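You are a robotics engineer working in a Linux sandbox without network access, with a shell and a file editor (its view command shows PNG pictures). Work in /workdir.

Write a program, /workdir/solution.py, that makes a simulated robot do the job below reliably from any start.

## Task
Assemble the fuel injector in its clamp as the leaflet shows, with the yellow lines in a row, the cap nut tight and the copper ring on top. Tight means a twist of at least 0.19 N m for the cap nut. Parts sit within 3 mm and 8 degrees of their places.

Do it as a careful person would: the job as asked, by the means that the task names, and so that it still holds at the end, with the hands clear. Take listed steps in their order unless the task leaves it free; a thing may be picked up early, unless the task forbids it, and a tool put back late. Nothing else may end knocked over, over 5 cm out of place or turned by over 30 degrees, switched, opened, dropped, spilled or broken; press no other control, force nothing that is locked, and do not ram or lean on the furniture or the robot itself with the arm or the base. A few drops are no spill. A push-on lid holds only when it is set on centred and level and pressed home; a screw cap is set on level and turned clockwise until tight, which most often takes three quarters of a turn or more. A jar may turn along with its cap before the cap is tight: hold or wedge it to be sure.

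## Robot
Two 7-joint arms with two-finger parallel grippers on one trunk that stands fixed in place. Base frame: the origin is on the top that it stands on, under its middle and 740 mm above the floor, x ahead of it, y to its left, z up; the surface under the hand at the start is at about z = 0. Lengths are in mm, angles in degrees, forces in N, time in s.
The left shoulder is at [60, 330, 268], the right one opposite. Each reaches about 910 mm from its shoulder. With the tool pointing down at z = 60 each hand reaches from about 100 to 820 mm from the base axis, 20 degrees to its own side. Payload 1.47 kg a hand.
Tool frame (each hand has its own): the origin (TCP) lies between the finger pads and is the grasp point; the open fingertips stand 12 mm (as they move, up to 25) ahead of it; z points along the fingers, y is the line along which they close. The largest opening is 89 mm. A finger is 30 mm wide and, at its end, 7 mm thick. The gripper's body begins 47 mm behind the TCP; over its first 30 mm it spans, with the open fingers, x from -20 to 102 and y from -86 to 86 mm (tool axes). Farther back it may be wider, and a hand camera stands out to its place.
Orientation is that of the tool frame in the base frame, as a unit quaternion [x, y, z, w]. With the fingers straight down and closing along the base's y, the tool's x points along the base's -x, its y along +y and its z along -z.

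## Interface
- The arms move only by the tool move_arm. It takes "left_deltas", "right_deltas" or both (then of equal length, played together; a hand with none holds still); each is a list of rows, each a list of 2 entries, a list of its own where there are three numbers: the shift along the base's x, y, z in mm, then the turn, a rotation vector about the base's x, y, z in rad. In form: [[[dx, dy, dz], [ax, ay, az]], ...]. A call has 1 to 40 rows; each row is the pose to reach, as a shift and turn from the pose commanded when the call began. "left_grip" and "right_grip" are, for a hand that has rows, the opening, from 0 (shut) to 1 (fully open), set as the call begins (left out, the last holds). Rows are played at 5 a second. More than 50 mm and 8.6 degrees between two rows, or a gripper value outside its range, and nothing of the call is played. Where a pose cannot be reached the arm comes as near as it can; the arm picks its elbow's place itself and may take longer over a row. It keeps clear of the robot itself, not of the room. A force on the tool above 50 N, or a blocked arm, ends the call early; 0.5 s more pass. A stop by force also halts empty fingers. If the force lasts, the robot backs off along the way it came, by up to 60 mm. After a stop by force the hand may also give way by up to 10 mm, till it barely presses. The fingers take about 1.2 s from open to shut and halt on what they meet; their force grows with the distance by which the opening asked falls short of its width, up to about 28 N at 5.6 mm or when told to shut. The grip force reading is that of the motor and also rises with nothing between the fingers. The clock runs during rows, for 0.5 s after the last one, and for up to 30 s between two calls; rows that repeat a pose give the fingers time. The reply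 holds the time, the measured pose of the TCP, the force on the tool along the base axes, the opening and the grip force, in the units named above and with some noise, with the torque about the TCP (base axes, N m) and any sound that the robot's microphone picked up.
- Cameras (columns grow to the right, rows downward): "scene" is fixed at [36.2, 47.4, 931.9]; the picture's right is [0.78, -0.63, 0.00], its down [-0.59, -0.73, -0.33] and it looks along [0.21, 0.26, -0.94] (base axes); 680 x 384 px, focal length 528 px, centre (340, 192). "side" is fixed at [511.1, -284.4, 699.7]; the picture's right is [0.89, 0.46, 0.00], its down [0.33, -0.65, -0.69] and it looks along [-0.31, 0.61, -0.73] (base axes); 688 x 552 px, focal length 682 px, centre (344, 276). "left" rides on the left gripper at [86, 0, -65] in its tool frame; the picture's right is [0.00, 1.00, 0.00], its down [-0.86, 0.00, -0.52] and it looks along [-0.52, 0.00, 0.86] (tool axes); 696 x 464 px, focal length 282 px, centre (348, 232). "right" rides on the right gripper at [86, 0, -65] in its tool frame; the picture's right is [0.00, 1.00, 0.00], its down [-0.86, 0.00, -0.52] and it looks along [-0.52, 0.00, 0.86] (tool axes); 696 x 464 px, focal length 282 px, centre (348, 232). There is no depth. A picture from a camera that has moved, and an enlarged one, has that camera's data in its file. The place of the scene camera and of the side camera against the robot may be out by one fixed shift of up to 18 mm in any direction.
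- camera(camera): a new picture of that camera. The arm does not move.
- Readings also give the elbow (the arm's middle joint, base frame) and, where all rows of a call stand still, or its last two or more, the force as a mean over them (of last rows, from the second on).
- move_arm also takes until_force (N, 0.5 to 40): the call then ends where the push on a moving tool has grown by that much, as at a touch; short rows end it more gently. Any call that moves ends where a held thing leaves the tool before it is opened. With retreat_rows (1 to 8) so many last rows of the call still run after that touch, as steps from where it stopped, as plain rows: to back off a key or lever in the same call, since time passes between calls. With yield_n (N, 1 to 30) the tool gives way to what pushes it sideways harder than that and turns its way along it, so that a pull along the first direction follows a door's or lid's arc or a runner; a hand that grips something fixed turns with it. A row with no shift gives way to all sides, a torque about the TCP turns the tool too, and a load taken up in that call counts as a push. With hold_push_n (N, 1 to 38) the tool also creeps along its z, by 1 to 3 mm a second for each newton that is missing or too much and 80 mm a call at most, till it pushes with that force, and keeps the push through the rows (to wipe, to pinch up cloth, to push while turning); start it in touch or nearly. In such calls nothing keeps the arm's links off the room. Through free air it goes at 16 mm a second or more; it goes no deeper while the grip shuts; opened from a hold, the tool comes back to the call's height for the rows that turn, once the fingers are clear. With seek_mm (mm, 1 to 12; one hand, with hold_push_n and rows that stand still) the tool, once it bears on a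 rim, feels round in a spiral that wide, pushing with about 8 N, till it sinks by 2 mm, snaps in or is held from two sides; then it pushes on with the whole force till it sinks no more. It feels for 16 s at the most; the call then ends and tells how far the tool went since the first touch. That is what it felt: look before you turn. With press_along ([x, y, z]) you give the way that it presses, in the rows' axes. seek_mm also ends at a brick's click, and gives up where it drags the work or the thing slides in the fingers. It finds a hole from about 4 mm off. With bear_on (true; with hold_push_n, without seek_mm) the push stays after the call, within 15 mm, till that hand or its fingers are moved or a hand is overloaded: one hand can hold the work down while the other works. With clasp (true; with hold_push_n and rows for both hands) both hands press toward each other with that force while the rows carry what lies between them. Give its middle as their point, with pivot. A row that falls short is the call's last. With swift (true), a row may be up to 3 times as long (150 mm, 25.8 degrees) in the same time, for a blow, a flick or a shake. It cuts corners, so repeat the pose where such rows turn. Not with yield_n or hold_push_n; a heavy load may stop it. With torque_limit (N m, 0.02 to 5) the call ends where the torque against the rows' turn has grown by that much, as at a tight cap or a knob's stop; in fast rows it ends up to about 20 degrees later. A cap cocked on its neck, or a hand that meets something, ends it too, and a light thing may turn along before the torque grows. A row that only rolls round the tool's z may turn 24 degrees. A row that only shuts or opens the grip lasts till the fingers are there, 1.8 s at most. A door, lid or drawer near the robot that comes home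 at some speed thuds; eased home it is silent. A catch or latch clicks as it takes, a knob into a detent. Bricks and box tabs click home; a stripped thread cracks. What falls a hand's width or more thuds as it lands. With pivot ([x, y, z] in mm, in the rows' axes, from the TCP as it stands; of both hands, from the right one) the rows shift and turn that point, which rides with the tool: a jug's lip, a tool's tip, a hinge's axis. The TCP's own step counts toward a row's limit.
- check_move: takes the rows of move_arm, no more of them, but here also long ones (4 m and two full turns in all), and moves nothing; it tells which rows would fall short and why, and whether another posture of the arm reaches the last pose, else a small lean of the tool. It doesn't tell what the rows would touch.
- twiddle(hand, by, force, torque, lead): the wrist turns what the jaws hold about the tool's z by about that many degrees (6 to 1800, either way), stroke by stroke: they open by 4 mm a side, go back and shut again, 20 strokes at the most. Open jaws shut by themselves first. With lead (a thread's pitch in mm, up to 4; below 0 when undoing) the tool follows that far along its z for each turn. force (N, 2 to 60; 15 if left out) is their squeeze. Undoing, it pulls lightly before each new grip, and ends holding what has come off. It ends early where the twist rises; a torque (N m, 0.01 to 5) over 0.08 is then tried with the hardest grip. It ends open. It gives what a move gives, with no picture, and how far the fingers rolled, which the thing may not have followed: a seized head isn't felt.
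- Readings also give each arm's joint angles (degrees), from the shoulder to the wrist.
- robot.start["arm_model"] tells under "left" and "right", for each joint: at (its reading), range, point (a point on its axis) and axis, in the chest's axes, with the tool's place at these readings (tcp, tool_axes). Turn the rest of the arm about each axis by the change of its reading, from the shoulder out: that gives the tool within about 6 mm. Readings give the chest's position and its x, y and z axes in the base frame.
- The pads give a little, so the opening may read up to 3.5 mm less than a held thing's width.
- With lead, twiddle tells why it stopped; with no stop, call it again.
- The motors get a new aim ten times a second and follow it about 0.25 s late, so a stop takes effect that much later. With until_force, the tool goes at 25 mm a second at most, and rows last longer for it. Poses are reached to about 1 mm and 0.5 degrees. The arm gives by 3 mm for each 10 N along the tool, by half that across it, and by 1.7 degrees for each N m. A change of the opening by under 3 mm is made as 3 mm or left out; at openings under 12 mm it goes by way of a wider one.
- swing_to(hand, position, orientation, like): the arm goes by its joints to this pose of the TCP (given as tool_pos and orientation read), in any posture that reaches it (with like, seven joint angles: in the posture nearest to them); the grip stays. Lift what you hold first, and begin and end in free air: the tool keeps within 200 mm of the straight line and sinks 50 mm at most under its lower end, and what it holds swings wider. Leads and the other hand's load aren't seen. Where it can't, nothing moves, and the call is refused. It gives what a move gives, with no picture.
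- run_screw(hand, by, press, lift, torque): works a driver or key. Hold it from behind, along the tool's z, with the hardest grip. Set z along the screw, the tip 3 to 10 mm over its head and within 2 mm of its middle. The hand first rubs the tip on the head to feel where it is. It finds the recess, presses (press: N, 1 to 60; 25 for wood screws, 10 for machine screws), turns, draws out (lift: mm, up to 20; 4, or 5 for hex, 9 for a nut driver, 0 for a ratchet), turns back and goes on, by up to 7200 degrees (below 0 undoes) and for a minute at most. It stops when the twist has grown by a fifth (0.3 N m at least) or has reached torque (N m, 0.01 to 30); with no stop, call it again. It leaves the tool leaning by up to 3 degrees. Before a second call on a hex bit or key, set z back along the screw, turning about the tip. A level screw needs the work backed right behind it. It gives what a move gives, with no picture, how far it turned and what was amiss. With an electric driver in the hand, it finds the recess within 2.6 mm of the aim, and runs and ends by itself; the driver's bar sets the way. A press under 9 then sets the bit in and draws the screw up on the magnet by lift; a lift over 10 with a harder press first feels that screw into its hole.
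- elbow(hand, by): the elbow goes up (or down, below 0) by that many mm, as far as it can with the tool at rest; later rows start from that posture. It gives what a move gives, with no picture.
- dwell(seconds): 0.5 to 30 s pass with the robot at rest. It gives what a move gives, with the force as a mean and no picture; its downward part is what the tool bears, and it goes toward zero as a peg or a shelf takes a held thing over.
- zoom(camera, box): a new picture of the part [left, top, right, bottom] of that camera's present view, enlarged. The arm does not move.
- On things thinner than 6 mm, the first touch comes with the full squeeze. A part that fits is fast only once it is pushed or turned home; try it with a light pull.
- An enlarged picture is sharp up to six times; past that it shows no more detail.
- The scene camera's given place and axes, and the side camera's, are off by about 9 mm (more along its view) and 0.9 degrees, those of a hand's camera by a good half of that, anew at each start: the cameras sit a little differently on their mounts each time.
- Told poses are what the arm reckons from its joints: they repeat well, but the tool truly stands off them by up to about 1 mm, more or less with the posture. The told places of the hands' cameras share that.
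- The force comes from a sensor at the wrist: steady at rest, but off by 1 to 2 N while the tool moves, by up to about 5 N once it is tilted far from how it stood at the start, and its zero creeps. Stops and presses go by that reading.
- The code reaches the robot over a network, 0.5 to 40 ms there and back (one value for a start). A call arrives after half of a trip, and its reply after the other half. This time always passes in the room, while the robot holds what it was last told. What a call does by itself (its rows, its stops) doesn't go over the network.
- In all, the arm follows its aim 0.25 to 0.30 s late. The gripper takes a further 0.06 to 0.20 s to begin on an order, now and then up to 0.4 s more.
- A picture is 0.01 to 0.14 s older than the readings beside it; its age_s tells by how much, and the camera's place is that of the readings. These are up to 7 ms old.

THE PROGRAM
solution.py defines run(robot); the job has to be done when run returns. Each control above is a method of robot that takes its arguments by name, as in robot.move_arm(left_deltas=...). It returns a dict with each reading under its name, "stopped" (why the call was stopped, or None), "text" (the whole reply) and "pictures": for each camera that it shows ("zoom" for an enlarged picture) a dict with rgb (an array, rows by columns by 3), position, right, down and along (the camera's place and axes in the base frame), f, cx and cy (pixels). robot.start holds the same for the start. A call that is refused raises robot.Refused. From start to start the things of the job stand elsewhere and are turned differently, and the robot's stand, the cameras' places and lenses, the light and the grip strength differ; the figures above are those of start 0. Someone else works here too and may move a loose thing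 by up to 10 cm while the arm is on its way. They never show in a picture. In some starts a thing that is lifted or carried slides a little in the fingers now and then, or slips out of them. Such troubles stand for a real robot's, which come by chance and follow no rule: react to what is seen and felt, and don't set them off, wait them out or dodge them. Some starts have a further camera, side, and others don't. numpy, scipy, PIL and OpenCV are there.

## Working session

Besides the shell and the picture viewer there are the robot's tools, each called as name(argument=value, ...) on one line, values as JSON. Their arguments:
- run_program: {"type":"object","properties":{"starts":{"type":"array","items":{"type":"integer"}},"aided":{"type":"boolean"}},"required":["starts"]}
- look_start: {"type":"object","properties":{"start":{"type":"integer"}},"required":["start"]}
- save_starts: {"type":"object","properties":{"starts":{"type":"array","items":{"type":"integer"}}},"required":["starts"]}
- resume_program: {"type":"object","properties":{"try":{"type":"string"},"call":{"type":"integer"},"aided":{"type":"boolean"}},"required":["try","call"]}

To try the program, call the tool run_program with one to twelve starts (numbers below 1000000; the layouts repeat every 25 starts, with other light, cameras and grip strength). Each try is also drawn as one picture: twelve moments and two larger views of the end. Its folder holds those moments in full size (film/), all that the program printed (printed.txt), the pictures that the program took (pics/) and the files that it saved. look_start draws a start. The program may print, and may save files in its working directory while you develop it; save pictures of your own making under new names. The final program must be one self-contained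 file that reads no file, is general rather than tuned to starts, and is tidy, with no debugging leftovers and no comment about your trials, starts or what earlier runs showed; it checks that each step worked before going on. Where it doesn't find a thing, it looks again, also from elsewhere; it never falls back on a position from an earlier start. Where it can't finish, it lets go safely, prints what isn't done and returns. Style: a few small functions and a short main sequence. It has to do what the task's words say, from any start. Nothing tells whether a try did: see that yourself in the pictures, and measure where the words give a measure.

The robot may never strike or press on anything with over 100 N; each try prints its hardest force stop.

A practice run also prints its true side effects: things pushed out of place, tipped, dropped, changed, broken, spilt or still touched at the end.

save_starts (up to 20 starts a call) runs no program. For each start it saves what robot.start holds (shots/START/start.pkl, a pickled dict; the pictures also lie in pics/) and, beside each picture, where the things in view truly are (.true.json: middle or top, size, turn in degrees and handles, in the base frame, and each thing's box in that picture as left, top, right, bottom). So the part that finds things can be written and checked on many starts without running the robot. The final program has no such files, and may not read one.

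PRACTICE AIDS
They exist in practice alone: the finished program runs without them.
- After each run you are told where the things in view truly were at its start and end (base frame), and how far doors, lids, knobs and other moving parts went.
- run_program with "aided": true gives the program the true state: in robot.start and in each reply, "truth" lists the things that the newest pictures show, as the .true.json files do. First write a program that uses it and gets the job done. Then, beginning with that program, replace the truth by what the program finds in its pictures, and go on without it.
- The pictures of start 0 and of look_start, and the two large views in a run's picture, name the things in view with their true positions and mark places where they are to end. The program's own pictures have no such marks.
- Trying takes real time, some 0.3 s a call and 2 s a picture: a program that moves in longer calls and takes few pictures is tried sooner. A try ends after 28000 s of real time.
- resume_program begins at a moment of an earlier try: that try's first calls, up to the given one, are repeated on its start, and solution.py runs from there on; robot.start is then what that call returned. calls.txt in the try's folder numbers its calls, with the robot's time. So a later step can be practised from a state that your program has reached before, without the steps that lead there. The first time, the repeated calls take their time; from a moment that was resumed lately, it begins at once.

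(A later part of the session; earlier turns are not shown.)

```bash
cd /workdir && sed -n 421,800p solution.py
```

```text
    def pose(self):
        return frame(self.read("tool_pos"), Rotation.from_quat(self.read("orientation")).as_matrix())

    @property
    def width(self):
        return self.read("gripper_width")

    def points(self):
        """Points that fill the hand and what it holds (tool axes)."""
        return np.r_[hand_points(round(self.width)), self.load]

    def around(self, bearing, radius, height, spin=0.0, lean=0.0):
        """A tool pose given about the arm's base; spin turns the camera away from straight outward."""
        position = self.shoulder * [1, 1, 0] + turn(EZ, bearing) @ [radius, 0, height]
        return frame(position, tool_axes(bearing + spin, lean))

    def polar(self, pose):
        """The arguments of around that give this pose, and its roll."""
        out = pose[:3, 3] - self.shoulder
        side, roll, pitch = Rotation.from_matrix(pose[:3, :3] * [1, -1, -1]).as_euler("ZXY", degrees=True)
        return np.array([heading(out), np.hypot(*out[:2]), pose[2, 3], wrap(side - heading(out)), -pitch, roll])

    def stance(self, pose):
        """What poses that are much alike have in common."""
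        return tuple(np.rint(self.polar(pose) / [30, 100, 80, 15, 9, 15]))

    def cramped(self, pose, points):
        """By how many mm the hand's points are too near the arm's own base."""
        return max(0, 78 - np.hypot(*(carry(pose, points) - self.shoulder)[:, :2].T).min())

    def folded(self, pose):
        """Whether the wrist is nearer to the shoulder than the elbow likes."""
        x, y, z = carry(np.linalg.inv(pose), self.shoulder)
        return np.hypot(np.hypot(x, y) - 76, z + WRIST) < 142

    def eased(self, pose, points):
        """The pose, leaned outward about the fingertips by as little as gives the arm room."""
        tips = frame(carry(pose, FINGERTIP * EZ))
        across = unit(np.cross(EZ, tips[:3, 3] - self.shoulder))
        leaned = [tips @ frame(0, turn(across, lean)) @ np.linalg.inv(tips) @ pose for lean in range(0, 16, 3)]
        return min(leaned, key=lambda pose: self.cramped(pose, points) + 10 * self.folded(raised(pose, -15)))

    def rows(self, poses):
        ways = [between(self.aim, pose) for pose in poses]
        return {f"{self.name}_deltas": [[w[:3].tolist(), np.radians(w[3:]).tolist()] for w in ways]}

    def arrived(self, reply, pose):
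        """Takes in the reply to a move; true if the pose was reached."""
        self.reply = reply
        shift, angle = np.linalg.norm(between(self.pose, pose).reshape(2, 3), axis=1)
        reached = not reply["stopped"] and shift < 3 and angle < 2
        held_up = not reply["stopped"] and np.linalg.norm(self.read("contact_force")) > 1.2 * shift + 2
        self.aim = pose if reached or held_up else self.pose
        if "left the tool" in (reply["stopped"] or "") and len(self.load):
            self.load = self.load[:0]
            raise Trouble("it slipped out of the fingers")
        return reached

    def play(self, poses, **options):
        return self.arrived(self.robot.move_arm(**self.rows(poses), **options), poses[-1])

    def swing(self, poses, joints):
        """Goes to the last pose by the joints or, if that is refused, by rows through them all."""
        position, orientation = poses[-1][:3, 3].tolist(), Rotation.from_matrix(poses[-1][:3, :3]).as_quat().tolist()
        try:
            reply = self.robot.swing_to(hand=self.name, position=position, orientation=orientation, like=list(joints))
        except self.robot.Refused:
            return self.move(*poses)
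        return self.arrived(reply, poses[-1])

    def move(self, *poses, pace=40, **options):
        """Goes straight through the poses; true if it got to the last."""
        way = steps([self.aim, *poses], pace, 8)
        return all(self.play(way[i:i + 20], **options) for i in range(0, len(way), 20))

    def outward(self, pose):
        """The pose, a little farther from the arm's own base."""
        return frame(18 * unit((pose[:3, 3] - self.shoulder) * [1, 1, 0])) @ pose

    def skirt(self, goal, pace):
        """After a move that fell short, goes to the goal's side by a way farther out; true if it got there."""
        return not self.reply["stopped"] and self.move(self.outward(self.aim), self.outward(goal), pace=pace)

    def lift(self, height, pace):
        """Goes straight up or, if the arm's own base is in the way, a little outward too; true if it got there."""
        goal = raised(self.aim, height)
        return self.move(goal, pace=pace) or self.skirt(goal, pace)

    def follow(self, line):
        """Goes through the postures: by the joints where there is room, and by rows near the arm's own base."""
        poses = [self.arm.posed(joints)[0] for joints in line]
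        tight = [self.cramped(pose, self.points()) > 0 or len(line) < 4 for pose in poses]
        for (by_rows, _), run in groupby(range(1, len(line)), lambda i: (tight[i - 1] or tight[i], i // 20)):
            run = list(run)
            way = [poses[i] for i in run]
            if not (self.move(*way) if by_rows else self.swing(way, line[run[-1]])):
                return False
        return True

    def home_in(self, pose):
        """Takes out what the arm is off a pose that it has just gone to."""
        for _ in range(3):
            miss = between(self.pose, pose)
            if np.linalg.norm(miss[:2]) < 0.35:
                break
            self.play([nudged(self.aim, 0.7 * miss)])

    def park(self, bearing):
        """Takes the hand up over everything and swings it into the open."""
        pose = self.around(bearing, 260, 350)
        self.lift(360 - self.aim[2, 3], 40)
        self.swing([pose], self.arm.posture(pose))

    def grip(self, width):
        if abs(width - self.width) > 2:
            self.play([self.aim], **{f"{self.name}_grip": min(1.0, width / 89)})

    def look(self, point=None, width=0.0):
        """A picture: the whole view, or about width mm around the point."""
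        if point is None:
            return View(self.robot.camera(camera=self.name)["pictures"][self.name], self.mount, self.table)
        seen = carry(np.linalg.inv(self.pose @ CAMERA @ nudged(np.eye(4), self.mount)), point)
        half = PICTURE / 2 * np.clip(width * FOCAL / seen[2] / PICTURE[1], 1 / 6, 1)
        middle = np.clip(PICTURE / 2 + FOCAL * seen[:2] / seen[2], half, PICTURE - half)
        box = np.rint(np.r_[middle - half, middle + half]).astype(int).tolist()
        return View(self.robot.zoom(camera=self.name, box=box)["pictures"]["zoom"], self.mount, self.table)


@cache
def hand_points(width):
    """Points that fill the gripper, its camera and the wrist (tool axes), at that opening."""
    half = width / 2
    blocks = [(-15, 15, half, half + 7, -14, FINGERTIP, 6), (-9, 9, half + 7, half + 15, -35, 17, 8),
              (-15, 15, half + 7, half + 52, -70, -35, 12), (-22, 30, 0, 52, -130, -47, 14),
              (-57, -35, 0, 25, -120, -78, 14), (30, 108, 0, 14, -100, -55, 14), (-40, 40, 0, 28, -290, -110, 30),
              (-25, 25, 45, 45, -290, -140, 30)]
    points = np.concatenate([lattice((x0, x1, step), (y0, y1, step), (z0, z1, step))
                             for x0, x1, y0, y1, z0, z1, step in blocks])
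    return np.concatenate([points, points * [1, -1, 1]])


class Relief:
    """The heights of what stands on the table."""
    CELL, CORNER, CELLS = 2.0, np.array([-300.0, -450.0]), (600, 720)
    PLACES = np.moveaxis(np.indices(CELLS), 0, -1) * CELL + CORNER

    def __init__(self, heights=0):
        self.heights, self.grown = np.full(self.CELLS, heights, np.float32), {}

    def index(self, points):
        cells = np.rint((points[:, :2] - self.CORNER) / self.CELL).astype(int)
        return tuple(np.clip(cells, 0, np.subtract(self.CELLS, 1)).T)

    @classmethod
    def laid_flat(cls, view, image, z):
        """The view's image as it falls on the cells at height z."""
        cell = np.array([[0, cls.CELL, cls.CORNER[0]], [cls.CELL, 0, cls.CORNER[1]], [0, 0, z], [0, 0, 1]])
        ahead = (np.dstack([cls.PLACES, np.full(cls.CELLS, z)]) - view.pose[:3, 3]) @ view.pose[:3, 2] > 0
        return ahead * cv2.warpPerspective(image, view.matrix() @ cell, cls.CELLS[::-1],
                                           flags=cv2.INTER_NEAREST | cv2.WARP_INVERSE_MAP)

    @classmethod
    def carved(cls, views):
        """Free space is wherever some view sees the bare table through it."""
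        masks = [cv2.morphologyEx(view.bare, cv2.MORPH_OPEN, np.ones((5, 5))) for view in views]
        solid, heights = np.ones(cls.CELLS, bool), np.zeros(cls.CELLS, np.float32)
        for z in range(4, 100, 8):
            for view, mask in zip(views, masks):
                solid &= cls.laid_flat(view, mask, z) == 0
            heights[solid] = z + 4
        heights += solid * np.minimum(1.4 * cls.CELL * ndimage.distance_transform_edt(solid), 170)
        heights[(cls(heights).off_table() > 50) & (cls.PLACES[..., 1] > 650)] = 1000  # the wall
        return cls(heights)

    def off_table(self):
        """How far each cell is outside the outline of the bare table."""
        bare = ndimage.minimum_filter(self.heights == 0, 15).astype(np.uint8)
        table = cv2.fillConvexPoly(bare, cv2.convexHull(cv2.findNonZero(bare)), 1)
        return ndimage.distance_transform_edt(table == 0) * self.CELL

    def stand(self, pose, blocks):
        """Adds blocks with rounded corners, given in the pose's axes."""
        places = (self.PLACES - pose[:2, 3]) @ pose[:2, :2]
        for x, y, half_x, half_y, radius, top in blocks:
            covered = (np.maximum(np.abs(places - [x, y]) - [half_x, half_y], 0) ** 2).sum(-1) <= radius ** 2
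            np.maximum(self.heights, top * covered, out=self.heights)

    def add(self, points):
        np.maximum.at(self.heights, self.index(points), points[:, 2])

    def widened(self, margin):
        if margin not in self.grown:
            size = 2 * round(margin / self.CELL) + 1
            self.grown[margin] = cv2.dilate(self.heights, cv2.getStructuringElement(cv2.MORPH_ELLIPSE, (size, size)))
        return self.grown[margin]

    def rise(self, points, margin):
        """How far the points must go up to clear all that is within the margin."""
        return float((self.widened(margin)[self.index(points)] - points[:, 2]).max())


def table_colour(views):
    """The colour that most of the views' greener pixels have."""
    colours = np.concatenate([view.colour[:300:4, ::4].reshape(-1, 3) for view in views])
    colours = colours[colours[:, 2] > np.log(44)]
    greenness = -colours[:, :2].sum(1)
    return np.median(colours[greenness > np.percentile(greenness, 60)], 0)


def rectangle(half_x, half_y, near_z, far_z):
    return np.array([(-half_x, -half_y, near_z), (-half_x, half_y, near_z), (half_x, half_y, far_z),
                     (half_x, -half_y, far_z)], float)


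def tube(outer, inner, height):
    return Shape([(0, 0), (outer, 0), (outer, height), (0, height)],
                 [(0, 0, 0, inner, DOWN), (0, 0, height, inner, UP)])


def drilled(z, bore):
    return [(0, 0, z, bore, UP), (-12.7, 0, z, 1.05, UP), *((x, y, z, 2.75, UP) for x, y in DOWELS)]


BODY = Shape([(0, -8), (17.4, -8), (17.4, 0), (0, 0)], drilled(0, 8.45)).above(-1)
HOLDER = Shape([(0, 0)], [(0, 28, 27.5, 4.4, UP), (-50, 28, 21.5, 4.4, UP), (50, 28, 16, 4.5, UP)],
               rectangle(77.8, 51.9, 16, 16))
NUT_GROOVES = Shape([(0, 0)], [(0, 0, z, 21.7, OUT) for z in (34, 38, 48)])
LEAFLET = Shape([(0, 0)], corners=rectangle(96, 210, 0, 265) + 96 * EX)

# Blocks that stand on the table: x, y, half length, half width, corner radius, top.
CLAMP_BLOCKS = [(0, 0, 0, 0, 19, 100), (0, 0, 49, 58, 0, 10), (1, 0, 25, 36, 0, 37), (-28, 0, 28, 13, 0, 73),
                *((x, 0, 8, 43, 0, 32) for x in (-20, 20)),
                *((x, y, 0, 0, 7, 18) for x in (-39, 39) for y in (-48, 48))]
HOLDER_BLOCKS = [(0, 0, 78, 52, 0, 16), (0, 28, 0, 0, 4, 28), (-50, 28, 0, 0, 4, 23)]
ARM_BLOCKS = [(0, 0, 0, 0, 66, 14), (0, 0, 0, 0, 48, 100)]
LEAFLET_BLOCKS = [(x + 3, 0, 3, 210, 1, 1.37 * (x + 6)) for x in range(0, 192, 6)]

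# Colours, as logarithms of red and of blue over green, less those of the table.
STEEL, BRASS, BLUE, COPPER = (0.2, 0.17), (0.33, -0.34), (-0.1, 0.46), (0.66, -0.25)


@dataclass(eq=False)
class Part:
    name: str
    shape: Shape
    colour: tuple
    seat: tuple  # where its foot belongs, from the middle of the body's top
    width: float  # where it is gripped
    free: float  # length above its foot that the fingers leave free
    hidden: float  # length above its foot that does not show once it is in its seat
    sure: float = 0.42  # share of its edges that a close look has to show
    drop: float = 0.0  # height over its seat at which it is let go
    slack: float = 1.5  # it is in when the hand gets this near to that height
    keyed: bool = False  # its yellow line has to meet the body's
    slot: tuple = None  # where it stands in the parts holder
    perch: float = 0.0  # height of the peg that it may sit on
    tilts: tuple = (0, 90)  # at which it can rest on a level top

    def showing(self, pose):
        """As much of its shape as shows where it rests."""
        return self.shape.above(13) if self.slot and pose[2, 2] > 0.99 and 2 < pose[2, 3] < 7 else self.shape

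    def attitudes(self, step, tilts=None):
        """The ways in which it may rest over the origin: groups of poses, step degrees apart."""
        yaws = [frame(0, turn(EZ, yaw)) for yaw in range(0, 360, step)]
        groups = [[frame(self.perch * EZ)]] * bool(self.perch and not tilts)
        for tilt in tilts or self.tilts:
            turns = np.array_split(yaws, 1 if tilts else 3) if tilt % 180 else [yaws[:None if self is DISC else 1]]
            groups += [list(group @ self.shape.tilted(tilt)) for group in turns]
        return groups


SLEEVE = Part("spacer sleeve", tube(7.8, 5, 13), BRASS, (0, 0, -56.4), 15.3, 4.5, 12, drop=52.8)
SPRING = Part("spring", tube(7.8, 4.9, 31), BLUE, (0, 0, -43.4), 15.8, 16, 30, 0.27, drop=28.5, slack=6)
THRUST = Part("thrust piece", Shape([(0, 0), (4.2, 0), (4.2, 8), (7.8, 8), (7.6, 19), (0, 19)]),
              STEEL, (0, 0, -20.4), 15.8, 11.5, 18, drop=9.8, tilts=(0, 90, 62, 180))
PINS = [Part("dowel pin", Shape([(0, 0), (1.4, 0), (2.5, 2.5), (2.5, 27.5), (1.4, 30), (0, 30)]),
             STEEL, (x, y, -10), 4.8, 14.5, 12, 0.35, slot=(slot, -28, 4.2)) for (x, y), slot in zip(DOWELS, (50, 0))]
DISC = Part("stop disc", Shape([(0, 0), (17.4, 0), (17.4, 12), (0, 12)], drilled(12, 2.55)),
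            STEEL, (0, 0, 0), 34.9, 2, 11, slack=4, keyed=True, tilts=(0,))
NEEDLE = Part("nozzle needle", Shape([(0, 0), (1.4, 0), (2.25, 3), (2.25, 11.6), (4, 11.6), (4, 34), (2.9, 36),
                                      (2.9, 47), (0.45, 52.6), (0, 52.6)]),
              STEEL, (0, 0, 0.4), 8, 23, 13, 0.35, slack=5, slot=(-50, -28, 4.6))
NOZZLE = Part("nozzle", Shape([(0, 0), (17.35, 0), (17.35, COLLAR), (8.9, COLLAR), (8.9, 49),
                               (3.3, 56), (1.2, 60), (0, 60)]),
              STEEL, (0, 0, 12), 17.7, 22, 17, 0.37, slack=3, keyed=True, tilts=(0, 105))
NUT = Part("cap nut", Shape([(0, 0), (21.8, 0), (21.8, 48), (20.7, 60), (0, 60)],
                            [(0, 0, 0, 18.6, DOWN), (0, 0, 60, 9.4, UP)]),
           STEEL, (0, 0, -18.4), 43.4, 15, 30, 0.22, drop=6.4, slack=6, tilts=(0, 90, 180))
RING = Part("copper ring", tube(16.4, 9.65, 4),
            COPPER, (0, 0, 41.6), 32.8, -1.8, 3, drop=3.5, slack=5, perch=16, tilts=(0,))
PARTS = [SLEEVE, SPRING, THRUST, *PINS, DISC, NEEDLE, NOZZLE, NUT, RING]


SURVEY = (95, 230), (62, 260), (30, 300), (-5, 300), (-40, 300), (-75, 280), (-45, 450)


def turned_to_line(pose, views):
    """The nozzle's pose, turned so that its x axis points at the yellow line on its collar."""
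    angles = np.arange(360)
    points = np.array([turn(EZ, angle) @ [r, 0, COLLAR] for angle in angles for r in (11, 13, 15)])
    yellow = shown = 0
    for view in views:
        shows = ~NOZZLE.shape.hides(points, carry(np.linalg.inv(pose), view.pose[:3, 3]))
        blue = sample(view.colour[..., 1], view.project(points, pose)[None])[0] - view.table[1]
        yellow += (shows * np.clip(-3 * blue, 0, 1)).reshape(360, 3).sum(1)
        shown += shows.reshape(360, 3).sum(1)
    yellow = ndimage.gaussian_filter1d(yellow / np.maximum(shown, 1), 8, mode="wrap")
    if yellow.max() < 0.3:
        raise Trouble("its yellow line was not seen")
    return pose @ frame(0, turn(EZ, yellow.argmax()))


def turned_to_hexagon(pose, views):
    """The lying cap nut's pose, with its z axis toward the end that has the grooves and the hexagon."""
    shifts = np.outer(np.arange(-2, 2.1, 0.4), pose[:3, 2])
    return search(NUT_GROOVES, [pose, pose @ NUT.shape.flip], shifts, views, 0.3)[0][1]


class Bench:
    """The working hand and what it has seen of the table."""

    def __init__(self, hand):
        self.hand, self.body, self.face, self.relief = hand, None, BODY_TOP, Relief(200)
        self.mounted, self.places, self.guesses, self.first_views = [], {}, {}, []
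        self.searched, self.novelty = {part: [] for part in PARTS}, np.zeros(Relief.CELLS)

    def seat(self, part):
        return self.body @ frame(part.seat)

    def survey(self, aside=0, astray=None):
        """Looks over the whole table and finds what stands on it; a part that is astray may be anywhere."""
        poses = [self.hand.around(bearing - aside, radius, 330, 0, 20) for bearing, radius in SURVEY]
        self.views = self.pictures(poses, None, 0)
        self.hand.table[:] = table_colour(self.views)
        if self.body is None:
            self.relief = self.hull = Relief.carved(self.views)
            self.find_body()
        self.hull = Relief.carved(self.views)
        self.find_fixtures()
        self.astray = astray
        self.take_stock()
        self.first_views = self.first_views or self.views

    def cells(self, least, most, z):
        """Places at height z in the work area that lie between least and most mm inside something."""
        depth = ndimage.distance_transform_edt(self.hull.heights > 0) * Relief.CELL
        x, y = np.moveaxis(Relief.PLACES, -1, 0)
        chosen = (depth >= least) & (depth <= most) & (x > -50) & (x < 680) & (y > -280) & (y < 820)
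        places = Relief.PLACES[::2, ::2][chosen[::2, ::2]]
        return np.c_[places, np.full(len(places), z)]

    def find_body(self):
        """Finds the injector body and, on its top face, the error of the camera's mount."""
        cells = self.cells(8, 70, BODY_TOP)
        sightings = [found for view in self.views for found in search(BODY, [np.eye(4)], cells, [view], 1.5, 2)]

        def support(sighting):
            near = [score for score, pose in sightings if np.linalg.norm(pose - sighting[1]) < 35]
            return np.square([sighting[0], *near]).sum()

        while sightings and max(map(support, sightings)) > 0.15:
            pose = max(sightings, key=support)[1]
            sightings = [(score, other) for score, other in sightings if np.linalg.norm(other - pose) > 35]
            top = pose[:3, 3]
            views = self.inspect(top, 90, 90, 3)
            bearing, radius = self.hand.polar(pose)[:2]
            views += self.pictures([self.hand.around(bearing + aside * 4000 / radius, max(radius, 190), 250, 40 * aside)
                                    for aside in (1, -1)], top, 90)
            pose, share = calibrate(BODY, pose, views)
            if share > 0.55:
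                self.body = pose
                return
            self.hand.mount[:] = 0
        raise Trouble("the injector body was not found")

    def find_outline(self, shape, yaws, cells, blur, ways=(0,)):
        poses = [fit(shape, settle(shape, pose, self.views, 3 * blur, np.add.outer(ways, range(-3, 4)).flat),
                     self.views, SLIDES_AND_YAW, (4, 2))[0]
                 for _, pose in search(shape, [frame(0, turn(EZ, yaw)) for yaw in yaws], cells, self.views, blur, 4)]
```

```bash
cd /workdir && sed -n 801,1190p solution.py
```

```text
        if not poses:
            raise Trouble("the parts holder or the leaflet was not found")
        return max(poses, key=lambda pose: likeness(shape, pose, np.zeros((1, 3)), self.views, 0.5))

    def find_fixtures(self):
        cells = self.cells(1, 6, 0)
        leaflet = self.find_outline(LEAFLET, range(-30, 31, 4), cells[cells[:, 0] > self.body[0, 3]], 5)
        self.holder = self.find_outline(HOLDER, range(0, 180, 5), self.cells(36, 62, 0), 3, (0, 180))
        self.fixtures = Relief()
        for pose, blocks in ((self.body, CLAMP_BLOCKS), (self.holder, HOLDER_BLOCKS), (leaflet, LEAFLET_BLOCKS),
                             (frame(self.hand.shoulder), ARM_BLOCKS)):
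            self.fixtures.stand(pose, blocks)

    def chart(self, without=None):
        """The relief of the fixtures, of the parts and of whatever else the survey showed."""
        relief = Relief(np.maximum(self.fixtures.heights, self.unknown))
        for part, pose in self.places.items():
            if part is not without:
                relief.add(carry(pose, part.shape.solid))
        return relief

    def take_stock(self):
        """Notes where each part seems to be; the most distinct ones claim their places first."""
        earlier, self.places, self.unknown = self.places, {part: self.seat(part) for part in self.mounted}, 0
        for part in (*PINS, NEEDLE, RING, SPRING, SLEEVE, NUT, NOZZLE, DISC, THRUST):
            if part not in self.mounted:
                found = self.lookalikes(part) if part is self.astray or not part.slot else []
                if part is self.astray:
                    found += self.newcomers(part) + [(0.3, earlier.get(part))] * (part in earlier)
                in_slot = [self.holder @ frame(part.slot)] if part.slot else []
                found = [(score - 0.07 * np.sqrt(self.visits(part, pose)), pose) for score, pose in found]
                self.guesses[part] = in_slot + distinct(found, part.shape)[:4]
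                if self.guesses[part]:
                    self.places[part] = self.guesses[part][0]
        beyond_arm = np.linalg.norm(Relief.PLACES - self.hand.shoulder[:2], axis=-1) > 125
        self.unknown = self.hull.heights * (self.chart().widened(20) == 0) * beyond_arm
        self.relief = self.chart()

    def visits(self, part, pose):
        """How often the part has been looked for there in vain since it was last in the fingers."""
        return sum(np.hypot(*(carry(pose, part.shape.middle) - spot)[:2]) < 12 for spot in self.searched[part])

    def newcomers(self, part):
        """(score, pose) of the part wherever something has turned up since the first survey."""
        shape, size = part.shape, max(part.shape.height, 2 * part.shape.radius)
        ground = np.dstack([Relief.PLACES, self.fixtures.heights])
        middles = ground + min(shape.radius, shape.height) * EZ
        signs = [cv2.GaussianBlur(sample(view.news(first), view.project(middles)), (0, 0), 1 + size / 8)
                 for view, first in product(self.views, self.first_views) if np.allclose(view.told, first.told, atol=2)]
        if len(signs) >= 3:
            self.novelty = np.sort(signs, axis=0)[-3:-1].mean(0) * (ground[..., 2] < 40) * (ground[..., 0] > -40)
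        peaks = (self.novelty == ndimage.maximum_filter(self.novelty, 25)) & (self.novelty > 0.03)
        clearest = sorted(zip(self.novelty[peaks], ground[peaks]), key=lambda peak: -peak[0])[:4]
        return [(like + 0.4 * np.sqrt(sign), pose) for sign, spot in clearest for like, pose in
                search(shape, sum(part.attitudes(15), []), square(size / 3, 2) + spot, self.views, 1.2)]

    def lookalikes(self, part):
        """(score, pose) of the part wherever the survey shows something of its colour and shape."""
        shape, patch, stride = part.shape, (int(part.shape.radius) | 1,) * 2, 1 + (part.shape.radius > 10)
        ground = self.chart().widened(0.7 * shape.radius)
        room = (ground <= 16) & (np.linalg.norm(Relief.PLACES - self.body[:2, 3], axis=-1) < 450)
        room &= (self.hull.off_table() < 6) & (Relief.PLACES[..., 0] > -40)
        room &= ndimage.minimum_filter(self.hull.heights * (self.fixtures.heights == 0), 25) == 0
        cells, gaps, votes = np.dstack([Relief.PLACES, ground])[::stride, ::stride], 0, 0
        for view in self.views:
            pixels = view.project(cells + (part.perch + min(shape.height, 2 * shape.radius, 18) - 1) * EZ)
            gaps += sample(cv2.blur(view.bare, patch), pixels) > 0.6
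            coloured = np.max([view.tinted(tint) for tint in np.linspace(part.colour, STEEL, 5)[:3]], 0)
            votes += sample(cv2.blur(coloured, patch), pixels) > 0.25
        cells = cells[room[::stride, ::stride] & (votes >= 2 + 2 * gaps)]
        ways, blur = part.attitudes(10 if part.slot else 20), max(0.7, shape.radius / 12)
        raised_up = search(shape, ways[bool(part.perch)], cells[cells[:, 2] > 0], self.views, blur, 4)
        return (search(shape, sum(ways, []), cells[cells[:, 2] == 0], self.views, blur, 8)
                + [(score - 0.1, pose) for score, pose in raised_up])

    def measure(self, part, guess, views):
        """The part's pose near the guess, whichever way it rests, and how well the views bear it out."""
        shape, middle = part.showing(guess), carry(guess, part.shape.middle)
        levels = self.fixtures.heights[self.fixtures.index(middle + square(16, 8))]
        trials = [(0, 8, levels[12], poses, SHIFTS_AND_YAW if poses[1:] else SHIFTS) for poses in part.attitudes(10)]
        if shape is not part.shape:
            trials = [(-0.15, 5, part.slot[2], [np.eye(4)], SHIFTS)]
        elif part is self.astray and len(views) > 1:
            tilts = range(0, 91 if shape.reversible else 181, 10)
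            trials += [(0.15, 8, level, poses, np.eye(6))
                       for level in set(levels[levels <= 16]) for poses in part.attitudes(10, tilts)]
        fits = []
        for doubt, span, level, poses, free in trials:
            rough = search(shape, poses, square(span, span / 8) + [*middle[:2], level], views, 0.6)[0][1]
            if poses[1:]:
                rough = settle(shape, rough, views, 4, (-5, -2.5, 0, 2.5, 5))
            pose, share = fit(shape, rough, views, free, (1.2, 0.7, 0.4, 0.4))
            sunk = shape.bottom(rough) - shape.bottom(pose)
            doubt += max(0, abs(sunk) - 8) / 40
            fits.append((raised(pose, sunk), share + likeness(shape, pose, np.zeros((1, 3)), views, 0.6)[0] - doubt))
        return max(fits, key=lambda item: item[1])

    def odds(self, part, pose):
        """What the place adds to a match's score: more where something is new. The edges of other things pass
        easily for a thin part, and printed ones for a round one."""
        core, others = carry(pose, part.shape.core), self.chart(without=part)
        odds = min(0.2, 1.5 * self.novelty[others.index(core)].max()) * (part is self.astray)
        if part.slot and part.showing(pose) is part.shape:
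            within = (others.heights * (self.fixtures.heights == 0))[others.index(core)] > core[:, 2]
            return odds - 0.07 - 0.3 * within.mean()
        return odds / 2 - 0.25 * (part in (SLEEVE, DISC, RING))

    def examine(self, part, guess):
        """Looks closely at a place where the part may be, every other time from other sides; gives its pose there."""
        middle = carry(guess, part.shape.middle)
        views = self.inspect(middle, 60 + part.shape.height / 2, count=2 + self.visits(part, guess) % 2)
        pose, score = self.measure(part, guess, views)
        if np.linalg.norm(carry(pose, part.shape.middle) - middle) > 6:
            pose, score = self.measure(part, pose, views)
        if score + self.odds(part, pose) < 0.43 + part.sure / 2:
            raise Trouble("it is not there")
        if part is NOZZLE and pose[2, 2] > 0.5:
            return turned_to_line(pose, views)
        return turned_to_hexagon(pose, views) if part is NUT and abs(pose[2, 2]) < 0.5 else pose

    def locate(self, part):
        """Goes through the places where the part may be, till it is found."""
        loose = {other: pose for other, pose in self.places.items() if other is not part and other not in self.mounted}
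        mistaken = [pose for other, pose in loose.items() if {part, other} == {DISC, NOZZLE}]
        for guess in self.guesses[part] + mistaken:
            with suppress(Trouble):
                self.places[part] = pose = self.examine(part, guess)
                for other in loose:
                    if np.linalg.norm(loose[other][:2, 3] - pose[:2, 3]) < 8:
                        del self.places[other]
                self.relief = self.chart()
                return
            self.searched[part].append(carry(guess, part.shape.middle))
        raise Trouble("it was not found")

    def forearm_is_clear(self, hinges):
        return self.relief.rise(np.linspace(hinges[3], hinges[4], 8), 60) <= -70

    def can_reach(self, pose):
        """Whether the arm gets to the pose; near its own base, the way down to it is checked too."""
        hand, joints = self.hand, self.hand.arm.posture(pose)
        way = [raised(pose, rise) for rise in (0, 20, 45)] if hand.polar(pose)[1] < 150 else [pose]
        return (joints is not None and self.forearm_is_clear(hand.arm.posed(joints)[1])
                and not any("no clear" in hand.robot.check_move(**hand.rows([step]))["text"] for step in way))

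    def route(self, goal, above):
        """Postures that lead from over the hand to at least so far above the goal, clear of everything; or None."""
        hand, points, room = self.hand, self.hand.points(), 12 + SLIP * bool(len(self.hand.load))

        def crowding(joints):
            tool, hinges = hand.arm.posed(joints)
            blocked = self.relief.rise(carry(tool, points), 14) > -room or not self.forearm_is_clear(hinges)
            return np.inf if blocked or np.hypot(*hinges[3, :2]) < MAST_ROOM - 25 else hand.cramped(tool, points)

        def landings(pose, joints):
            for rise in (0, 15, 30, 50, 75, 100, 130, 170, 220, 280) if joints is not None else ():
                lifted = hand.arm.solve(raised(pose, rise), joints, 0.01)
                if lifted is not None and crowding(lifted) < np.inf:
                    yield rise, lifted

        pairs = product(landings(hand.aim, np.array(hand.read("joint angles"))),
                        landings(raised(goal, above), hand.arm.posture(goal)))
        for (_, a), (_, b) in sorted(pairs, key=lambda pair: 2 * pair[0][0] + pair[1][0]):
            line, most = np.linspace(a, b, int(np.abs(b - a).max() / 3) + 2), max(crowding(a), crowding(b)) + 2
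            if all(crowding(joints) < most for joints in line):
                return line

    def hop(self, goal, above=0.0):
        """Lifts the hand, swings it over the goal and lowers it to so far above; true if it got there."""
        hand, line = self.hand, self.route(goal, above)
        if line is None:
            return False
        rise = hand.arm.posed(line[0])[0][2, 3] - hand.aim[2, 3]
        arrived = (rise < 5 or hand.lift(rise, 20)) and hand.follow(line)
        if hand.reply["stopped"]:
            raise Trouble("the arm met something on its way")
        return arrived and self.descend(raised(goal, above))

    def descend(self, goal):
        """Lowers the hand to the goal, from farther out if the arm's own base is in the way; true if it got there."""
        hand = self.hand
        room = self.relief.rise(carry(hand.outward(goal), hand.points()), 4) < -2
        return hand.move(goal, pace=20) or room and hand.skirt(goal, 20) and hand.move(goal, pace=10)

    def travel(self, goal, above=0.0):
        """Takes the hand to so far above the goal, if need be by way of the open space near where it is or is going."""
        hand = self.hand
        for bearing in (None, *(np.clip(hand.polar(end)[0], -65, 50) for end in (hand.aim, goal))):
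            if bearing is not None and not self.hop(hand.around(bearing, 270, 280)):
                hand.park(bearing)
            if self.hop(goal, above):
                return
        raise Trouble("the arm did not get there")

    def withdraw(self):
        """Takes the hand straight up till it is clear of everything."""
        rise = self.relief.rise(carry(self.hand.aim, np.r_[hand_points(0), self.hand.points()]), 14)
        self.hand.lift(np.clip(rise + 15, 1, 120), 12)

    def lookouts(self, point, height, count):
        """Tool poses, well apart in spin, from which the camera has a clear view of the point."""
        bearing, radius = self.hand.polar(frame(point))[:2]
        points, costs = np.r_[hand_points(0), hand_points(89)], {}
        for spin in range(-135, 136, 15):
            pose = self.hand.eased(self.hand.around(bearing, max(radius, 175), point[2] + height, spin), points)
            rise = max(0, self.relief.rise(carry(pose, points), 14) + 15)
            pose = raised(pose, rise)
            sight = point + np.outer(np.arange(40, 150, 4), unit(carry(pose, CAMERA[:3, 3]) - point))
            x, y, z = carry(np.linalg.inv(pose @ CAMERA), point)
            hidden = self.relief.rise(sight, 8) > 0 or y / z > 0.4
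            costs[spin] = (rise + 300 * hidden + 50 * self.hand.cramped(pose, points) + abs(abs(spin) - 45) / 3, pose)
        chosen = []
        for spin in sorted(costs, key=lambda spin: costs[spin][0]):
            if len(chosen) < count and all(abs(spin - other) > 150 / count for other in chosen):
                chosen.append(spin)
        return [costs[spin][1] for spin in sorted(chosen, reverse=bool(self.hand.polar(self.hand.aim)[3] > 0))]

    def pictures(self, poses, point, width):
        """Views of the point from those of the tool poses that the hand gets to."""
        views = []
        for pose in poses:
            with suppress(Trouble):
                self.travel(pose)
                self.hand.grip(89)
                views.append(self.hand.look(point, width))
        if 2 * len(views) < len(poses):
            raise Trouble("the camera could not be brought there")
        return views

    def inspect(self, point, width, height=115, count=2):
        return self.pictures(self.lookouts(point, height, count), point, width)


TURNS = [frame(0, turn(EZ, yaw)) for yaw in range(0, 360, 15)]


@dataclass
class Grasp:
    cost: float
    width: float
    opening: float
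    pick: np.ndarray  # the tool where it takes the part
    held: np.ndarray  # the part in the tool's axes
    goal: np.ndarray  # the part where it is let go

    def tool(self, pose):
        """The tool's pose with the part at this one."""
        return pose @ np.linalg.inv(self.held)


def holds(part, upward):
    """Ways for the pads to lie on a part whose axis points up (1), level (0) or down (-1): each a cost,
    the width between the pads and the tool's pose in the part's axes."""
    free, way_up = (1.5, part.shape.flip) if upward < 0 else (part.free, np.eye(4))
    line = np.outer(np.arange(max(free, 0) + 0.25, part.shape.height, 0.5), EZ)
    line = line[np.abs(part.shape.depth(carry(way_up, line)) - part.width / 2) < 0.6]
    leans = [lean for lean in range(-126, 127, 9) if (abs(lean) < 50 if upward else abs(lean) > 40)]
    asides = [sign * aside for sign in (1, -1) for aside in (2.2, 3.4, 6, 10, 15, 20, 24)]
    for lean, aside, higher in product(leans, asides, (0, 0.13, 0.27)):
        axes = tool_axes(0, lean)
        lowest = axes @ [-15 if lean > 0 else 15, 0, FINGERTIP]
        hold = frame([aside, 0, free + higher * len(line)] - lowest, axes)
        x, _, z = carry(np.linalg.inv(hold), line).T
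        touched = np.hypot(np.maximum(np.abs(x) - 11, 0), np.maximum(np.abs(z - 6) - 15, 0)) < 4
        share = touched.sum() / min(len(line), 56)
        if share > 0.4:
            looseness = 60 * max(0, 1 - share) + 0.4 * abs(x[touched].mean()) + 9 / abs(aside)
            yield looseness + 0.3 * abs(lean) + 20 * higher, part.width, way_up @ hold
    if not upward:
        spans = [(part.shape.height, min(12, part.shape.radius - 1.2))] + [(COLLAR, -10.5)] * (part is NOZZLE)
        for (length, deep), aside, rolled, spun in product(spans, (0, 6, -6, 11, -11), (0, 5, 10), TURNS[::12]):
            endwise = frame(length / 2 * EZ, turn(EZ, rolled)) @ frame([aside, FINGERTIP - deep, 0], turn(EX, 90))
            yield 10 + 30 * (part is not NUT) + 2 * abs(aside), length, endwise @ spun


def awkwardness(hand, relief, pose, opening, with_fingers=False):
    """A cost for how near the hand is to the things around it and to the ends of its reach."""
    points, (spin, _, roll) = hand_points(opening), hand.polar(pose)[3:]
    placed, in_finger = carry(pose, points), points[:, 2] > -34
    cost = 4 * hand.cramped(pose, points) + 25 * hand.folded(pose) + (spin / 45) ** 2 + 0.4 * abs(roll)
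    wrist_out = np.hypot(*(carry(pose, -WRIST * EZ) - hand.shoulder)[:2])
    cost += 0.2 * (1 + pose[2, 2]) * max(0, 250 - wrist_out) + 6 * hand.tried[hand.stance(pose)]
    for margin, weight in ((2, 1000), (4, 30), (8, 10), (14, 4)):
        cost += weight * (relief.rise(placed[~in_finger], margin + 4) > -4
                          or with_fingers and relief.rise(placed[in_finger], margin) > -0.2)
    return cost


def grasps(bench, part, goals):
    """The ways to take the part where it rests and to bring it to one of the (cost, pose) goals, the best first."""
    hand, relief, pose = bench.hand, bench.chart(without=part), bench.places[part]
    upward, waiting = round(pose[2, 2]), []
    ends = [pose, pose @ part.shape.flip][:1 + part.shape.reversible]
    for least, width, hold in sorted(holds(part, upward), key=lambda item: item[0]):
        while waiting and waiting[-1].cost < least:
            yield waiting.pop()

        @cache
        def endings(turned):
            found = []
            for cost, goal in goals:
                place = goal @ TURNS[turned] @ hold
                if abs(place[2, 1]) < 0.55 and place[2, 2] < 0.6:
                    fall = max(0, 1 - carry(place, hand_points(width))[:, 2].min())
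                    place = raised(place, fall)
                    if place[2, 2] < -0.6 or relief.rise(carry(place, hand_points(width + 4)), 2) < 0:
                        cost += 8 * fall + awkwardness(hand, relief, place, width + 8)
                        found.append((cost, raised(goal, fall)))
            return found

        for end, (turned, grip), (gap, doubt) in product(ends, enumerate(TURNS @ hold), ((12, 0), (7, 8))):
            pick, turned = end @ grip, turned * (part.keyed and upward > 0)
            if pick[2, 2] < -0.55 and abs(pick[2, 1]) < 0.55:
                cost = least + doubt + awkwardness(hand, relief, pick, width + gap, True)
                held = np.linalg.inv(TURNS[turned] @ hold)
                waiting += [Grasp(cost + more, width, width + gap, pick, held, goal)
                            for more, goal in (endings(turned) if cost < 200 else []) if more < 200]
        waiting.sort(key=lambda grasp: -grasp.cost)
    yield from reversed(waiting)


def plan(bench, part, goals):
    """The best grasp whose two ends the arm can reach, or None."""
    hand, unreachable = bench.hand, set()
    hand.grip(part.width + 12)
    for grasp in grasps(bench, part, goals):
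        ends = {hand.stance(pose): pose for pose in (grasp.pick, grasp.tool(grasp.goal))}
        if unreachable.isdisjoint(ends) and len(unreachable) < 80:
            unreachable |= {stance for stance, pose in ends.items() if not bench.can_reach(pose)}
            if unreachable.isdisjoint(ends):
                hand.tried.update(ends.keys())
                return grasp


def drags(bench, part):
    """Tool poses with a corner of the shut fingers on the part, the best first, and the shift that draws it clear."""
    hand, relief, place = bench.hand, bench.chart(without=part), bench.places[part]
    solid, ways = carry(place, part.shape.solid), np.array(TURNS)[:, :3, 0]
    outward = unit((solid.mean(0) - hand.shoulder) * [1, 1, 0])
    if (part is NOZZLE or part.slot) and abs(place[2, 2]) < 0.5:
        ways = np.outer((1, -1), unit(place[:3, 2] * [1, 1, 0]))  # across its axis it only rolls a little

    def crowding(shift):
        return sum(np.clip(relief.widened(margin)[relief.index(solid + t * shift)] - solid[:, 2], 0, 6).mean() / t
                   for t, margin in ((0.2, 0), (0.5, 4), (1, 10), (1, 20))) - 0.001 * shift @ outward

    shift = min(28 * ways, key=crowding)
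    tops = solid[solid[:, 2] > solid[:, 2].max() - 1.5]
    rear, tops = tops.mean(0) - 0.3 * part.shape.radius * unit(shift), 0.75 * tops + 0.25 * tops.mean(0)
    top = min(tops, key=lambda top: np.linalg.norm(top - rear) - 2 * min(110, (top - hand.shoulder) @ outward))
    poses = [frame(top, tool_axes(side, lean, roll)) @ frame([13 * np.sign(lean), 0, -FINGERTIP])
             for side, lean, roll in product(range(0, 360, 20), (15, -15, 35, -35, 55, -55), (0, 25, -25, 45, -45))]
    costs = [sum(awkwardness(hand, relief, frame(t * shift) @ pose, 0, True) for t in (0, 1)) for pose in poses]
    return [poses[i] for i in np.argsort(costs)[:50] if costs[i] < 500], shift


def seat_goals(bench, part):
    """Poses at which the part may be let go over its seat; a keyed part has to stand upright first."""
    upright, turns = bench.places[part][2, 2] > 0.99, TURNS
    if part.keyed:
        turns = TURNS[:1] if upright else []
    elif part in PINS and upright:
        turns = TURNS[::12]
    return [(0, raised(bench.seat(part), part.drop) @ turned) for turned in turns]


def free_spots(hand, relief, count):
    """The few roomiest places on the table, well apart, with their x axes pointing away from the arm."""
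    room = ndimage.distance_transform_edt(relief.heights == 0) * Relief.CELL
    spots = np.array([hand.around(*place, 0.5) for place in lattice((-70, 70, 4), (290, 400, 15))])
    room, chosen = room[relief.index(spots[:, :3, 3])], []
    while not chosen or len(chosen) < count and room.max() > 45:
        chosen.append(spots[room.argmax()] * [1, -1, -1, 1])
        room[np.linalg.norm(spots[:, :3, 3] - chosen[-1][:3, 3], axis=1) < 120] = 0
    return chosen


def table_goals(bench, part):
    """Poses on a free spot from which the part is easier to take: upright with its line inward, or lying
    with its top outward and room for the hand to lean that way."""
    relief, lying, goals = bench.chart(without=part), bench.places[part][2, 2] < 0.5, []
    for rank, spot in enumerate(free_spots(bench.hand, relief, 3 if lying and part.keyed else 1)):
        for turned in TURNS:
            goal, outward = spot @ turned, turned[0, 0]
            if not part.slot and part is not THRUST:
                goals.append((60 + 3 * rank + 20 * outward * part.keyed, goal))
            for tilt in part.tilts[1:1 + lying]:
                retake = awkwardness(bench.hand, relief, goal @ frame([15, 0, 31], tool_axes(0, -33)), 30)
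                cost = 60 + 70 * part.keyed + 3 * rank - 10 * outward + min(retake, 60)
                goals += [(cost, goal @ part.shape.tilted(tilt) @ rolled) for rolled in TURNS[::6]]
```

```bash
cd /workdir && sed -n 1191,1600p solution.py
```

```text
    return goals


def check_hold(hand, grasp):
    excess = hand.width - grasp.width
    if excess < -0.7 * grasp.width:
        hand.load = hand.load[:0]
    if not -2.5 < excess < 2:
        raise Trouble("it is not held properly")


def pick(bench, part, grasp):
    """Takes the part and lifts it."""
    hand, pose = bench.hand, bench.places[part]
    fingertips = carry(grasp.pick, hand_points(grasp.opening))[:, 2].min()
    hand.grip(grasp.opening)
    bench.travel(grasp.pick, carry(pose, part.shape.solid)[:, 2].max() + 13 - fingertips)
    view = hand.look(carry(pose, part.shape.middle), 60 + part.shape.height / 2)
    seen, share = fit(part.showing(pose), pose, [view], SHIFTS[:2], (1.5, 0.8, 0.5))
    if share < 0.45 * part.sure:
        raise Trouble("it is no longer where it was")
    hand.move(grasp.pick, pace=3, until_force=6)
    if hand.pose[2, 3] > grasp.pick[2, 3] + 2:
        raise Trouble("the fingers met something on the way down")
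    hand.home_in(grasp.pick)
    hand.grip(0)
    check_hold(hand, grasp)
    off = between(np.eye(4), np.linalg.inv(grasp.pick) @ hand.pose) * [1, 0, 1, 0, 1, 0]
    grasp.held = np.linalg.inv(nudged(np.eye(4), off)) @ grasp.held
    del bench.places[part]
    bench.searched[part].clear()
    bench.relief, hand.load = bench.chart(), carry(grasp.held, part.shape.rim[0])
    hand.move(raised(grasp.pick, 16), pace=6)
    check_hold(hand, grasp)


def release(bench, part, pose):
    """Lets the part go, so that it comes to rest at the pose, and takes the hand off it."""
    hand = bench.hand
    hand.load = hand.load[:0]
    hand.grip(hand.width + 8)
    bench.places[part], bench.guesses[part] = pose, [pose]
    bench.relief = bench.chart()
    bench.withdraw()


def approach(bench, place, above):
    """Brings the held part to so far above the place, the last of the way by feel, in case it has slid."""
    bench.travel(place, above + SLIP)
    if bench.hand.move(raised(place, above), pace=3, until_force=5):
        bench.hand.home_in(raised(place, above))


def set_down(bench, part, grasp, place):
    approach(bench, place, 16)
    bench.hand.move(place, pace=2.5, until_force=4)
    release(bench, part, bench.hand.pose @ grasp.held)


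def drag_clear(bench, part):
    """Draws the part away from whatever is beside it, under a fingertip."""
    hand, (poses, shift), push = bench.hand, drags(bench, part), 8 if part in (DISC, NOZZLE, NUT) else 3
    hand.grip(0)
    for pose in filter(bench.can_reach, poses):
        hand.tried[hand.stance(pose)] += 1
        bench.travel(pose, 10)
        hand.move(raised(pose, -4), pace=2, until_force=3)
        hand.move(frame(shift) @ hand.aim, pace=2.5, hold_push_n=push, press_along=[0, 0, -1])
        hand.aim = hand.pose
        return


def fetch(bench, part):
    """Finds the part and takes it in a way that suits its seat; if it lies badly, it is first laid elsewhere."""
    for last in (False, False, True):
        bench.locate(part)
        grasp = plan(bench, part, seat_goals(bench, part) + ([] if last else table_goals(bench, part)))
        if grasp is None:
            drag_clear(bench, part)
            raise Trouble("the fingers could not get round it")
        pick(bench, part, grasp)
        if grasp.goal[2, 3] > BODY_TOP / 2:
            return grasp
        set_down(bench, part, grasp, grasp.tool(grasp.goal))


def lower(hand, part, grasp, place):
    """Lowers the held part to the place. Where it meets a rim, a close fit is felt in and others are tried aside."""
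    level, close_fit = raised(hand.aim, place[2, 3] - hand.pose[2, 3]), part in (SLEEVE, SPRING, THRUST)

    def is_in():
        return hand.pose[2, 3] < place[2, 3] + part.slack

    for i in range(5 if close_fit else 10):
        aside = frame(turn(EZ, 137.5 * i) @ EX * (0.3 if close_fit else 0.7) * np.sqrt(i)) @ level
        if i:
            hand.move(raised(aside, hand.pose[2, 3] - aside[2, 3] + 1))
        if not hand.move(aside, pace=2.5, until_force=5) and close_fit and i and not is_in():
            hand.play([hand.aim] * 2, hold_push_n=6, seek_mm=4, press_along=[0, 0, -1])
            hand.aim = hand.pose
            hand.play([raised(hand.aim, 0.7)])
        check_hold(hand, grasp)
        if is_in():
            return
        hand.move(raised(hand.aim, 11), pace=4, until_force=20)
        if hand.reply["stopped"] and part is NUT:
            return  # its thread has caught
    raise Trouble("it would not go in")


def press(hand, home, force):
    """Pushes down toward home with up to that force, steering against the arm's outward give, and eases off."""
    aim, inward = hand.aim, unit((hand.shoulder - home[:3, 3])[:2])
    for _ in range(24):
        felt, miss = np.array(hand.read("contact_force")), between(hand.pose, home)
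        if felt[2] > force or miss[2] > 0:
            break
        aim = nudged(aim, [*(0.2 * felt[:2] + 0.7 * miss[:2] + 0.5 * inward), -2, 0, 0, 0])
        hand.play([aim])
        if hand.reply["stopped"]:
            break
        hand.aim = aim
    hand.move(raised(home, -miss[2]), pace=4)


def insert(bench, part, grasp):
    """Sets the held part in its seat; if it does not go in, it is put back."""
    hand, place = bench.hand, grasp.tool(grasp.goal)
    try:
        approach(bench, place, bench.relief.rise(carry(place, hand.load), 10) + 5)
        check_hold(hand, grasp)
        lower(hand, part, grasp, raised(place, 6) if part in PINS else place)
    except Trouble:
        if len(hand.load):
            set_down(bench, part, grasp, grasp.pick)
        raise
    if part in PINS:
        press(hand, raised(place, -2), 22)
    bench.mounted.append(part)
    release(bench, part, bench.seat(part))


def touch(bench, point):
    """Brings the shut fingers down on the point; gives the tool's pose at the touch."""
    hand = bench.hand
    pose = hand.eased(frame(point + FINGERTIP * EZ, tool_axes(heading(point - hand.shoulder))), hand_points(0))
    hand.grip(0)
    bench.travel(pose, 8)
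    hand.home_in(raised(pose, 8))
    if hand.move(raised(pose, -8), pace=1.5, until_force=3):
        raise Trouble("nothing was felt where it should be")
    return raised(pose, hand.pose[2, 3] - pose[2, 3])


def feel_face(bench):
    """The height of the body's top as the fingertips feel it."""
    pose = touch(bench, bench.body[:3, 3])
    bench.withdraw()
    return carry(pose, [12, 0, FINGERTIP])[2]


def set_upright(bench, pin):
    """Pinches the pin's top from two sides in turn."""
    hand, top = bench.hand, raised(bench.seat(pin), pin.shape.height)
    hand.move(raised(hand.aim, 6))
    hand.grip(17)
    for sides in ((0, 180), (90, -90)):
        poses = [hand.eased(top @ frame((FINGERTIP - 7) * EZ, tool_axes(side)), hand_points(17)) for side in sides]
        pose = min(poses, key=lambda pose: awkwardness(hand, bench.relief, pose, 17))
        bench.travel(pose, 15)
        if hand.move(pose, pace=3, until_force=5):
            hand.home_in(pose)
            hand.grip(0)
            hand.grip(17)
        hand.move(raised(pose, 15))


def drive_home(bench, pin):
    """Presses the pin in with the fingertips till it stands out no more than it should."""
    top = carry(bench.seat(pin), 2 * pin.shape.middle)
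    for force in (24, 33, 42, 42, 0):
        pose = touch(bench, top)
        excess = carry(pose, FINGERTIP * EZ)[2] - bench.face - (top[2] - BODY_TOP)
        if excess < (0.7 if force else 1.5):
            return bench.withdraw()
        press(bench.hand, raised(pose, -excess - 0.5), force)
        set_upright(bench, pin)
    raise Trouble("it would not go home")


def straighten_pins(bench):
    """Sets right each pin that is seen to lean."""
    views = bench.inspect(carry(bench.body, 20 * EZ), 90, 70)
    for pin in PINS:
        pose, share = fit(pin.shape.above(pin.hidden), bench.seat(pin), views, np.eye(6)[:5], (1.5, 0.8, 0.5, 0.4))
        if share < 0.45 or np.hypot(*carry(pose - bench.seat(pin), 2 * pin.shape.middle)[:2]) > 1.1:
            set_upright(bench, pin)
            drive_home(bench, pin)


def tighten(bench):
    """Screws the cap nut down till the twist is reached."""
    hand = bench.hand
    pose = hand.around(*hand.polar(raised(bench.body, 35))[:3])
    pose = raised(pose, 12 * hand.folded(pose))
    hand.grip(NUT.width + 14)
    bench.travel(pose, 45)
    if not hand.move(pose, pace=5, until_force=6):
        raise Trouble("the fingers do not go round it")
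    hand.home_in(pose)
    for _ in range(5):
        hand.reply = hand.robot.twiddle(hand=hand.name, by=1800, force=25, torque=TIGHT, lead=1.5)
        hand.aim = hand.pose
        if "twist" in (hand.reply["stopped"] or ""):
            return bench.withdraw()
    raise Trouble("it did not get tight")


def evidence(bench, part):
    """How clearly the part shows in its seat: about 1 or more where it is there."""
    hand, seat, shape = bench.hand, bench.seat(part), part.shape
    top = carry(seat, 2 * shape.middle)
    if part in (SLEEVE, SPRING):
        over = [bench.body @ frame(135 * EZ, tool_axes(side)) @ frame(-CAMERA[:3, 3]) for side in range(0, 360, 15)]
        views = bench.pictures([min(over, key=lambda pose: awkwardness(hand, bench.relief, pose, 89))], top, 50)
    else:
        views = bench.inspect(top, 90, 70)
    pose, share = fit(shape.above(part.hidden), seat, views, SHIFTS[:len(views) + 1], (1.5, 0.8, 0.5))
    face = top + 0.82 * shape.radius * np.array(TURNS)[:, :3, 0]
    colour = np.median([sample(view.colour, view.project(face)[None]) for view in views], (0, 1, 2)) - hand.table
    beneath = STEEL
    if part is THRUST:
        beneath, share = BLUE, share - 0.2  # the rim of the empty bore looks a little like it
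    tint = np.subtract(part.colour, beneath)
    return share / part.sure * ((colour[:2] - beneath - 0.3 * tint) @ tint >= 0 and np.linalg.norm(pose - seat) < 3)


def mount(bench, part):
    """Takes the part to its seat, makes it fast there and checks it."""
    if part not in bench.mounted:
        if part is DISC:
            straighten_pins(bench)
        insert(bench, part, fetch(bench, part))
    if part in PINS:
        drive_home(bench, part)
    if part is NUT:
        tighten(bench)
    if evidence(bench, part) < 0.7:
        raise Trouble("it does not show in its seat")
    if part is THRUST:
        bench.face = feel_face(bench)


def let_go(bench):
    """Sets down whatever the fingers still hold, opens them and takes them clear."""
    hand = bench.hand
    if len(hand.load):
        hand.move(raised(hand.aim, -carry(hand.aim, hand.points())[:, 2].min()), pace=4, until_force=4)
        hand.load = hand.load[:0]
    hand.grip(hand.width + 8)
    bench.withdraw()


def look_again(bench, part, attempt):
    """Finds out how things stand after a mishap with the part; after looks in vain, now and then from other places."""
    in_vain = bench.searched[part] or not bench.places
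    if bench.places:
        least = 0.7 if part in bench.mounted else 1.15
        bench.mounted = PARTS[:PARTS.index(part) + int(evidence(bench, part) > least)]
    bench.survey(2 * attempt if in_vain and attempt % 3 == 2 else 0, part)


def persist(bench, part):
    """Mounts the part, trying anew after a mishap; true if it is done."""
    bench.hand.tried.clear()
    for attempt in range(10):
        try:
            if attempt:
                look_again(bench, part, attempt)
            elif not bench.places:
                bench.survey()
            mount(bench, part)
            return True
        except (Trouble, bench.hand.robot.Refused) as trouble:
            print(f"The {part.name}: {trouble}.")
            with suppress(Trouble):
                let_go(bench)
    return False


def run(robot):
    Hand(robot, "right").park(-16)
    bench = Bench(Hand(robot, "left"))
    for done, part in enumerate(PARTS):
        if not persist(bench, part):
            print("Not mounted:", ", ".join(part.name for part in PARTS[done:]))
            return
    bench.hand.move(raised(bench.hand.aim, 60))
    print("The injector is assembled and its cap nut is tight.")
```

```bash
cd /workdir && cp solution.py final4.py && ls runs | tail -8 && ls runs/063_start155 | head -20 && cat tres3.py && cat mk && cut -c1-170 runs/063_start155/printed.txt | head -60
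```

```text
061_start3020
062_start151
062_start155
062_start159
062_start163
062_start169
062_start172
063_start155
calls.txt
film
film.png
k001_survey.pkl
k002_nozzle-needle.pkl
k003_set.pkl
k004_survey.pkl
k005_nozzle-needle.pkl
k006_nozzle-needle.pkl
k007_set.pkl
k008_survey.pkl
k009_nozzle-needle.pkl
k010_nozzle-needle.pkl
k011_nozzle-needle.pkl
k012_set.pkl
k013_survey.pkl
k014_nozzle-needle.pkl
k015_nozzle-needle.pkl
k016_set.pkl
k017_survey.pkl
def run(robot):
    robot=Spy(robot); d,xy,i=CASE
    b=restore(robot,d,xy,i); say('RESULT',persist(b,PARTS[i]))
def print(*a): pass
#!/bin/bash
cd /workdir; for f in src/*.py devhook.py $1; do cat $f; echo; echo; done > solution.py; python -c "import solution"; rm -f log.txt
```

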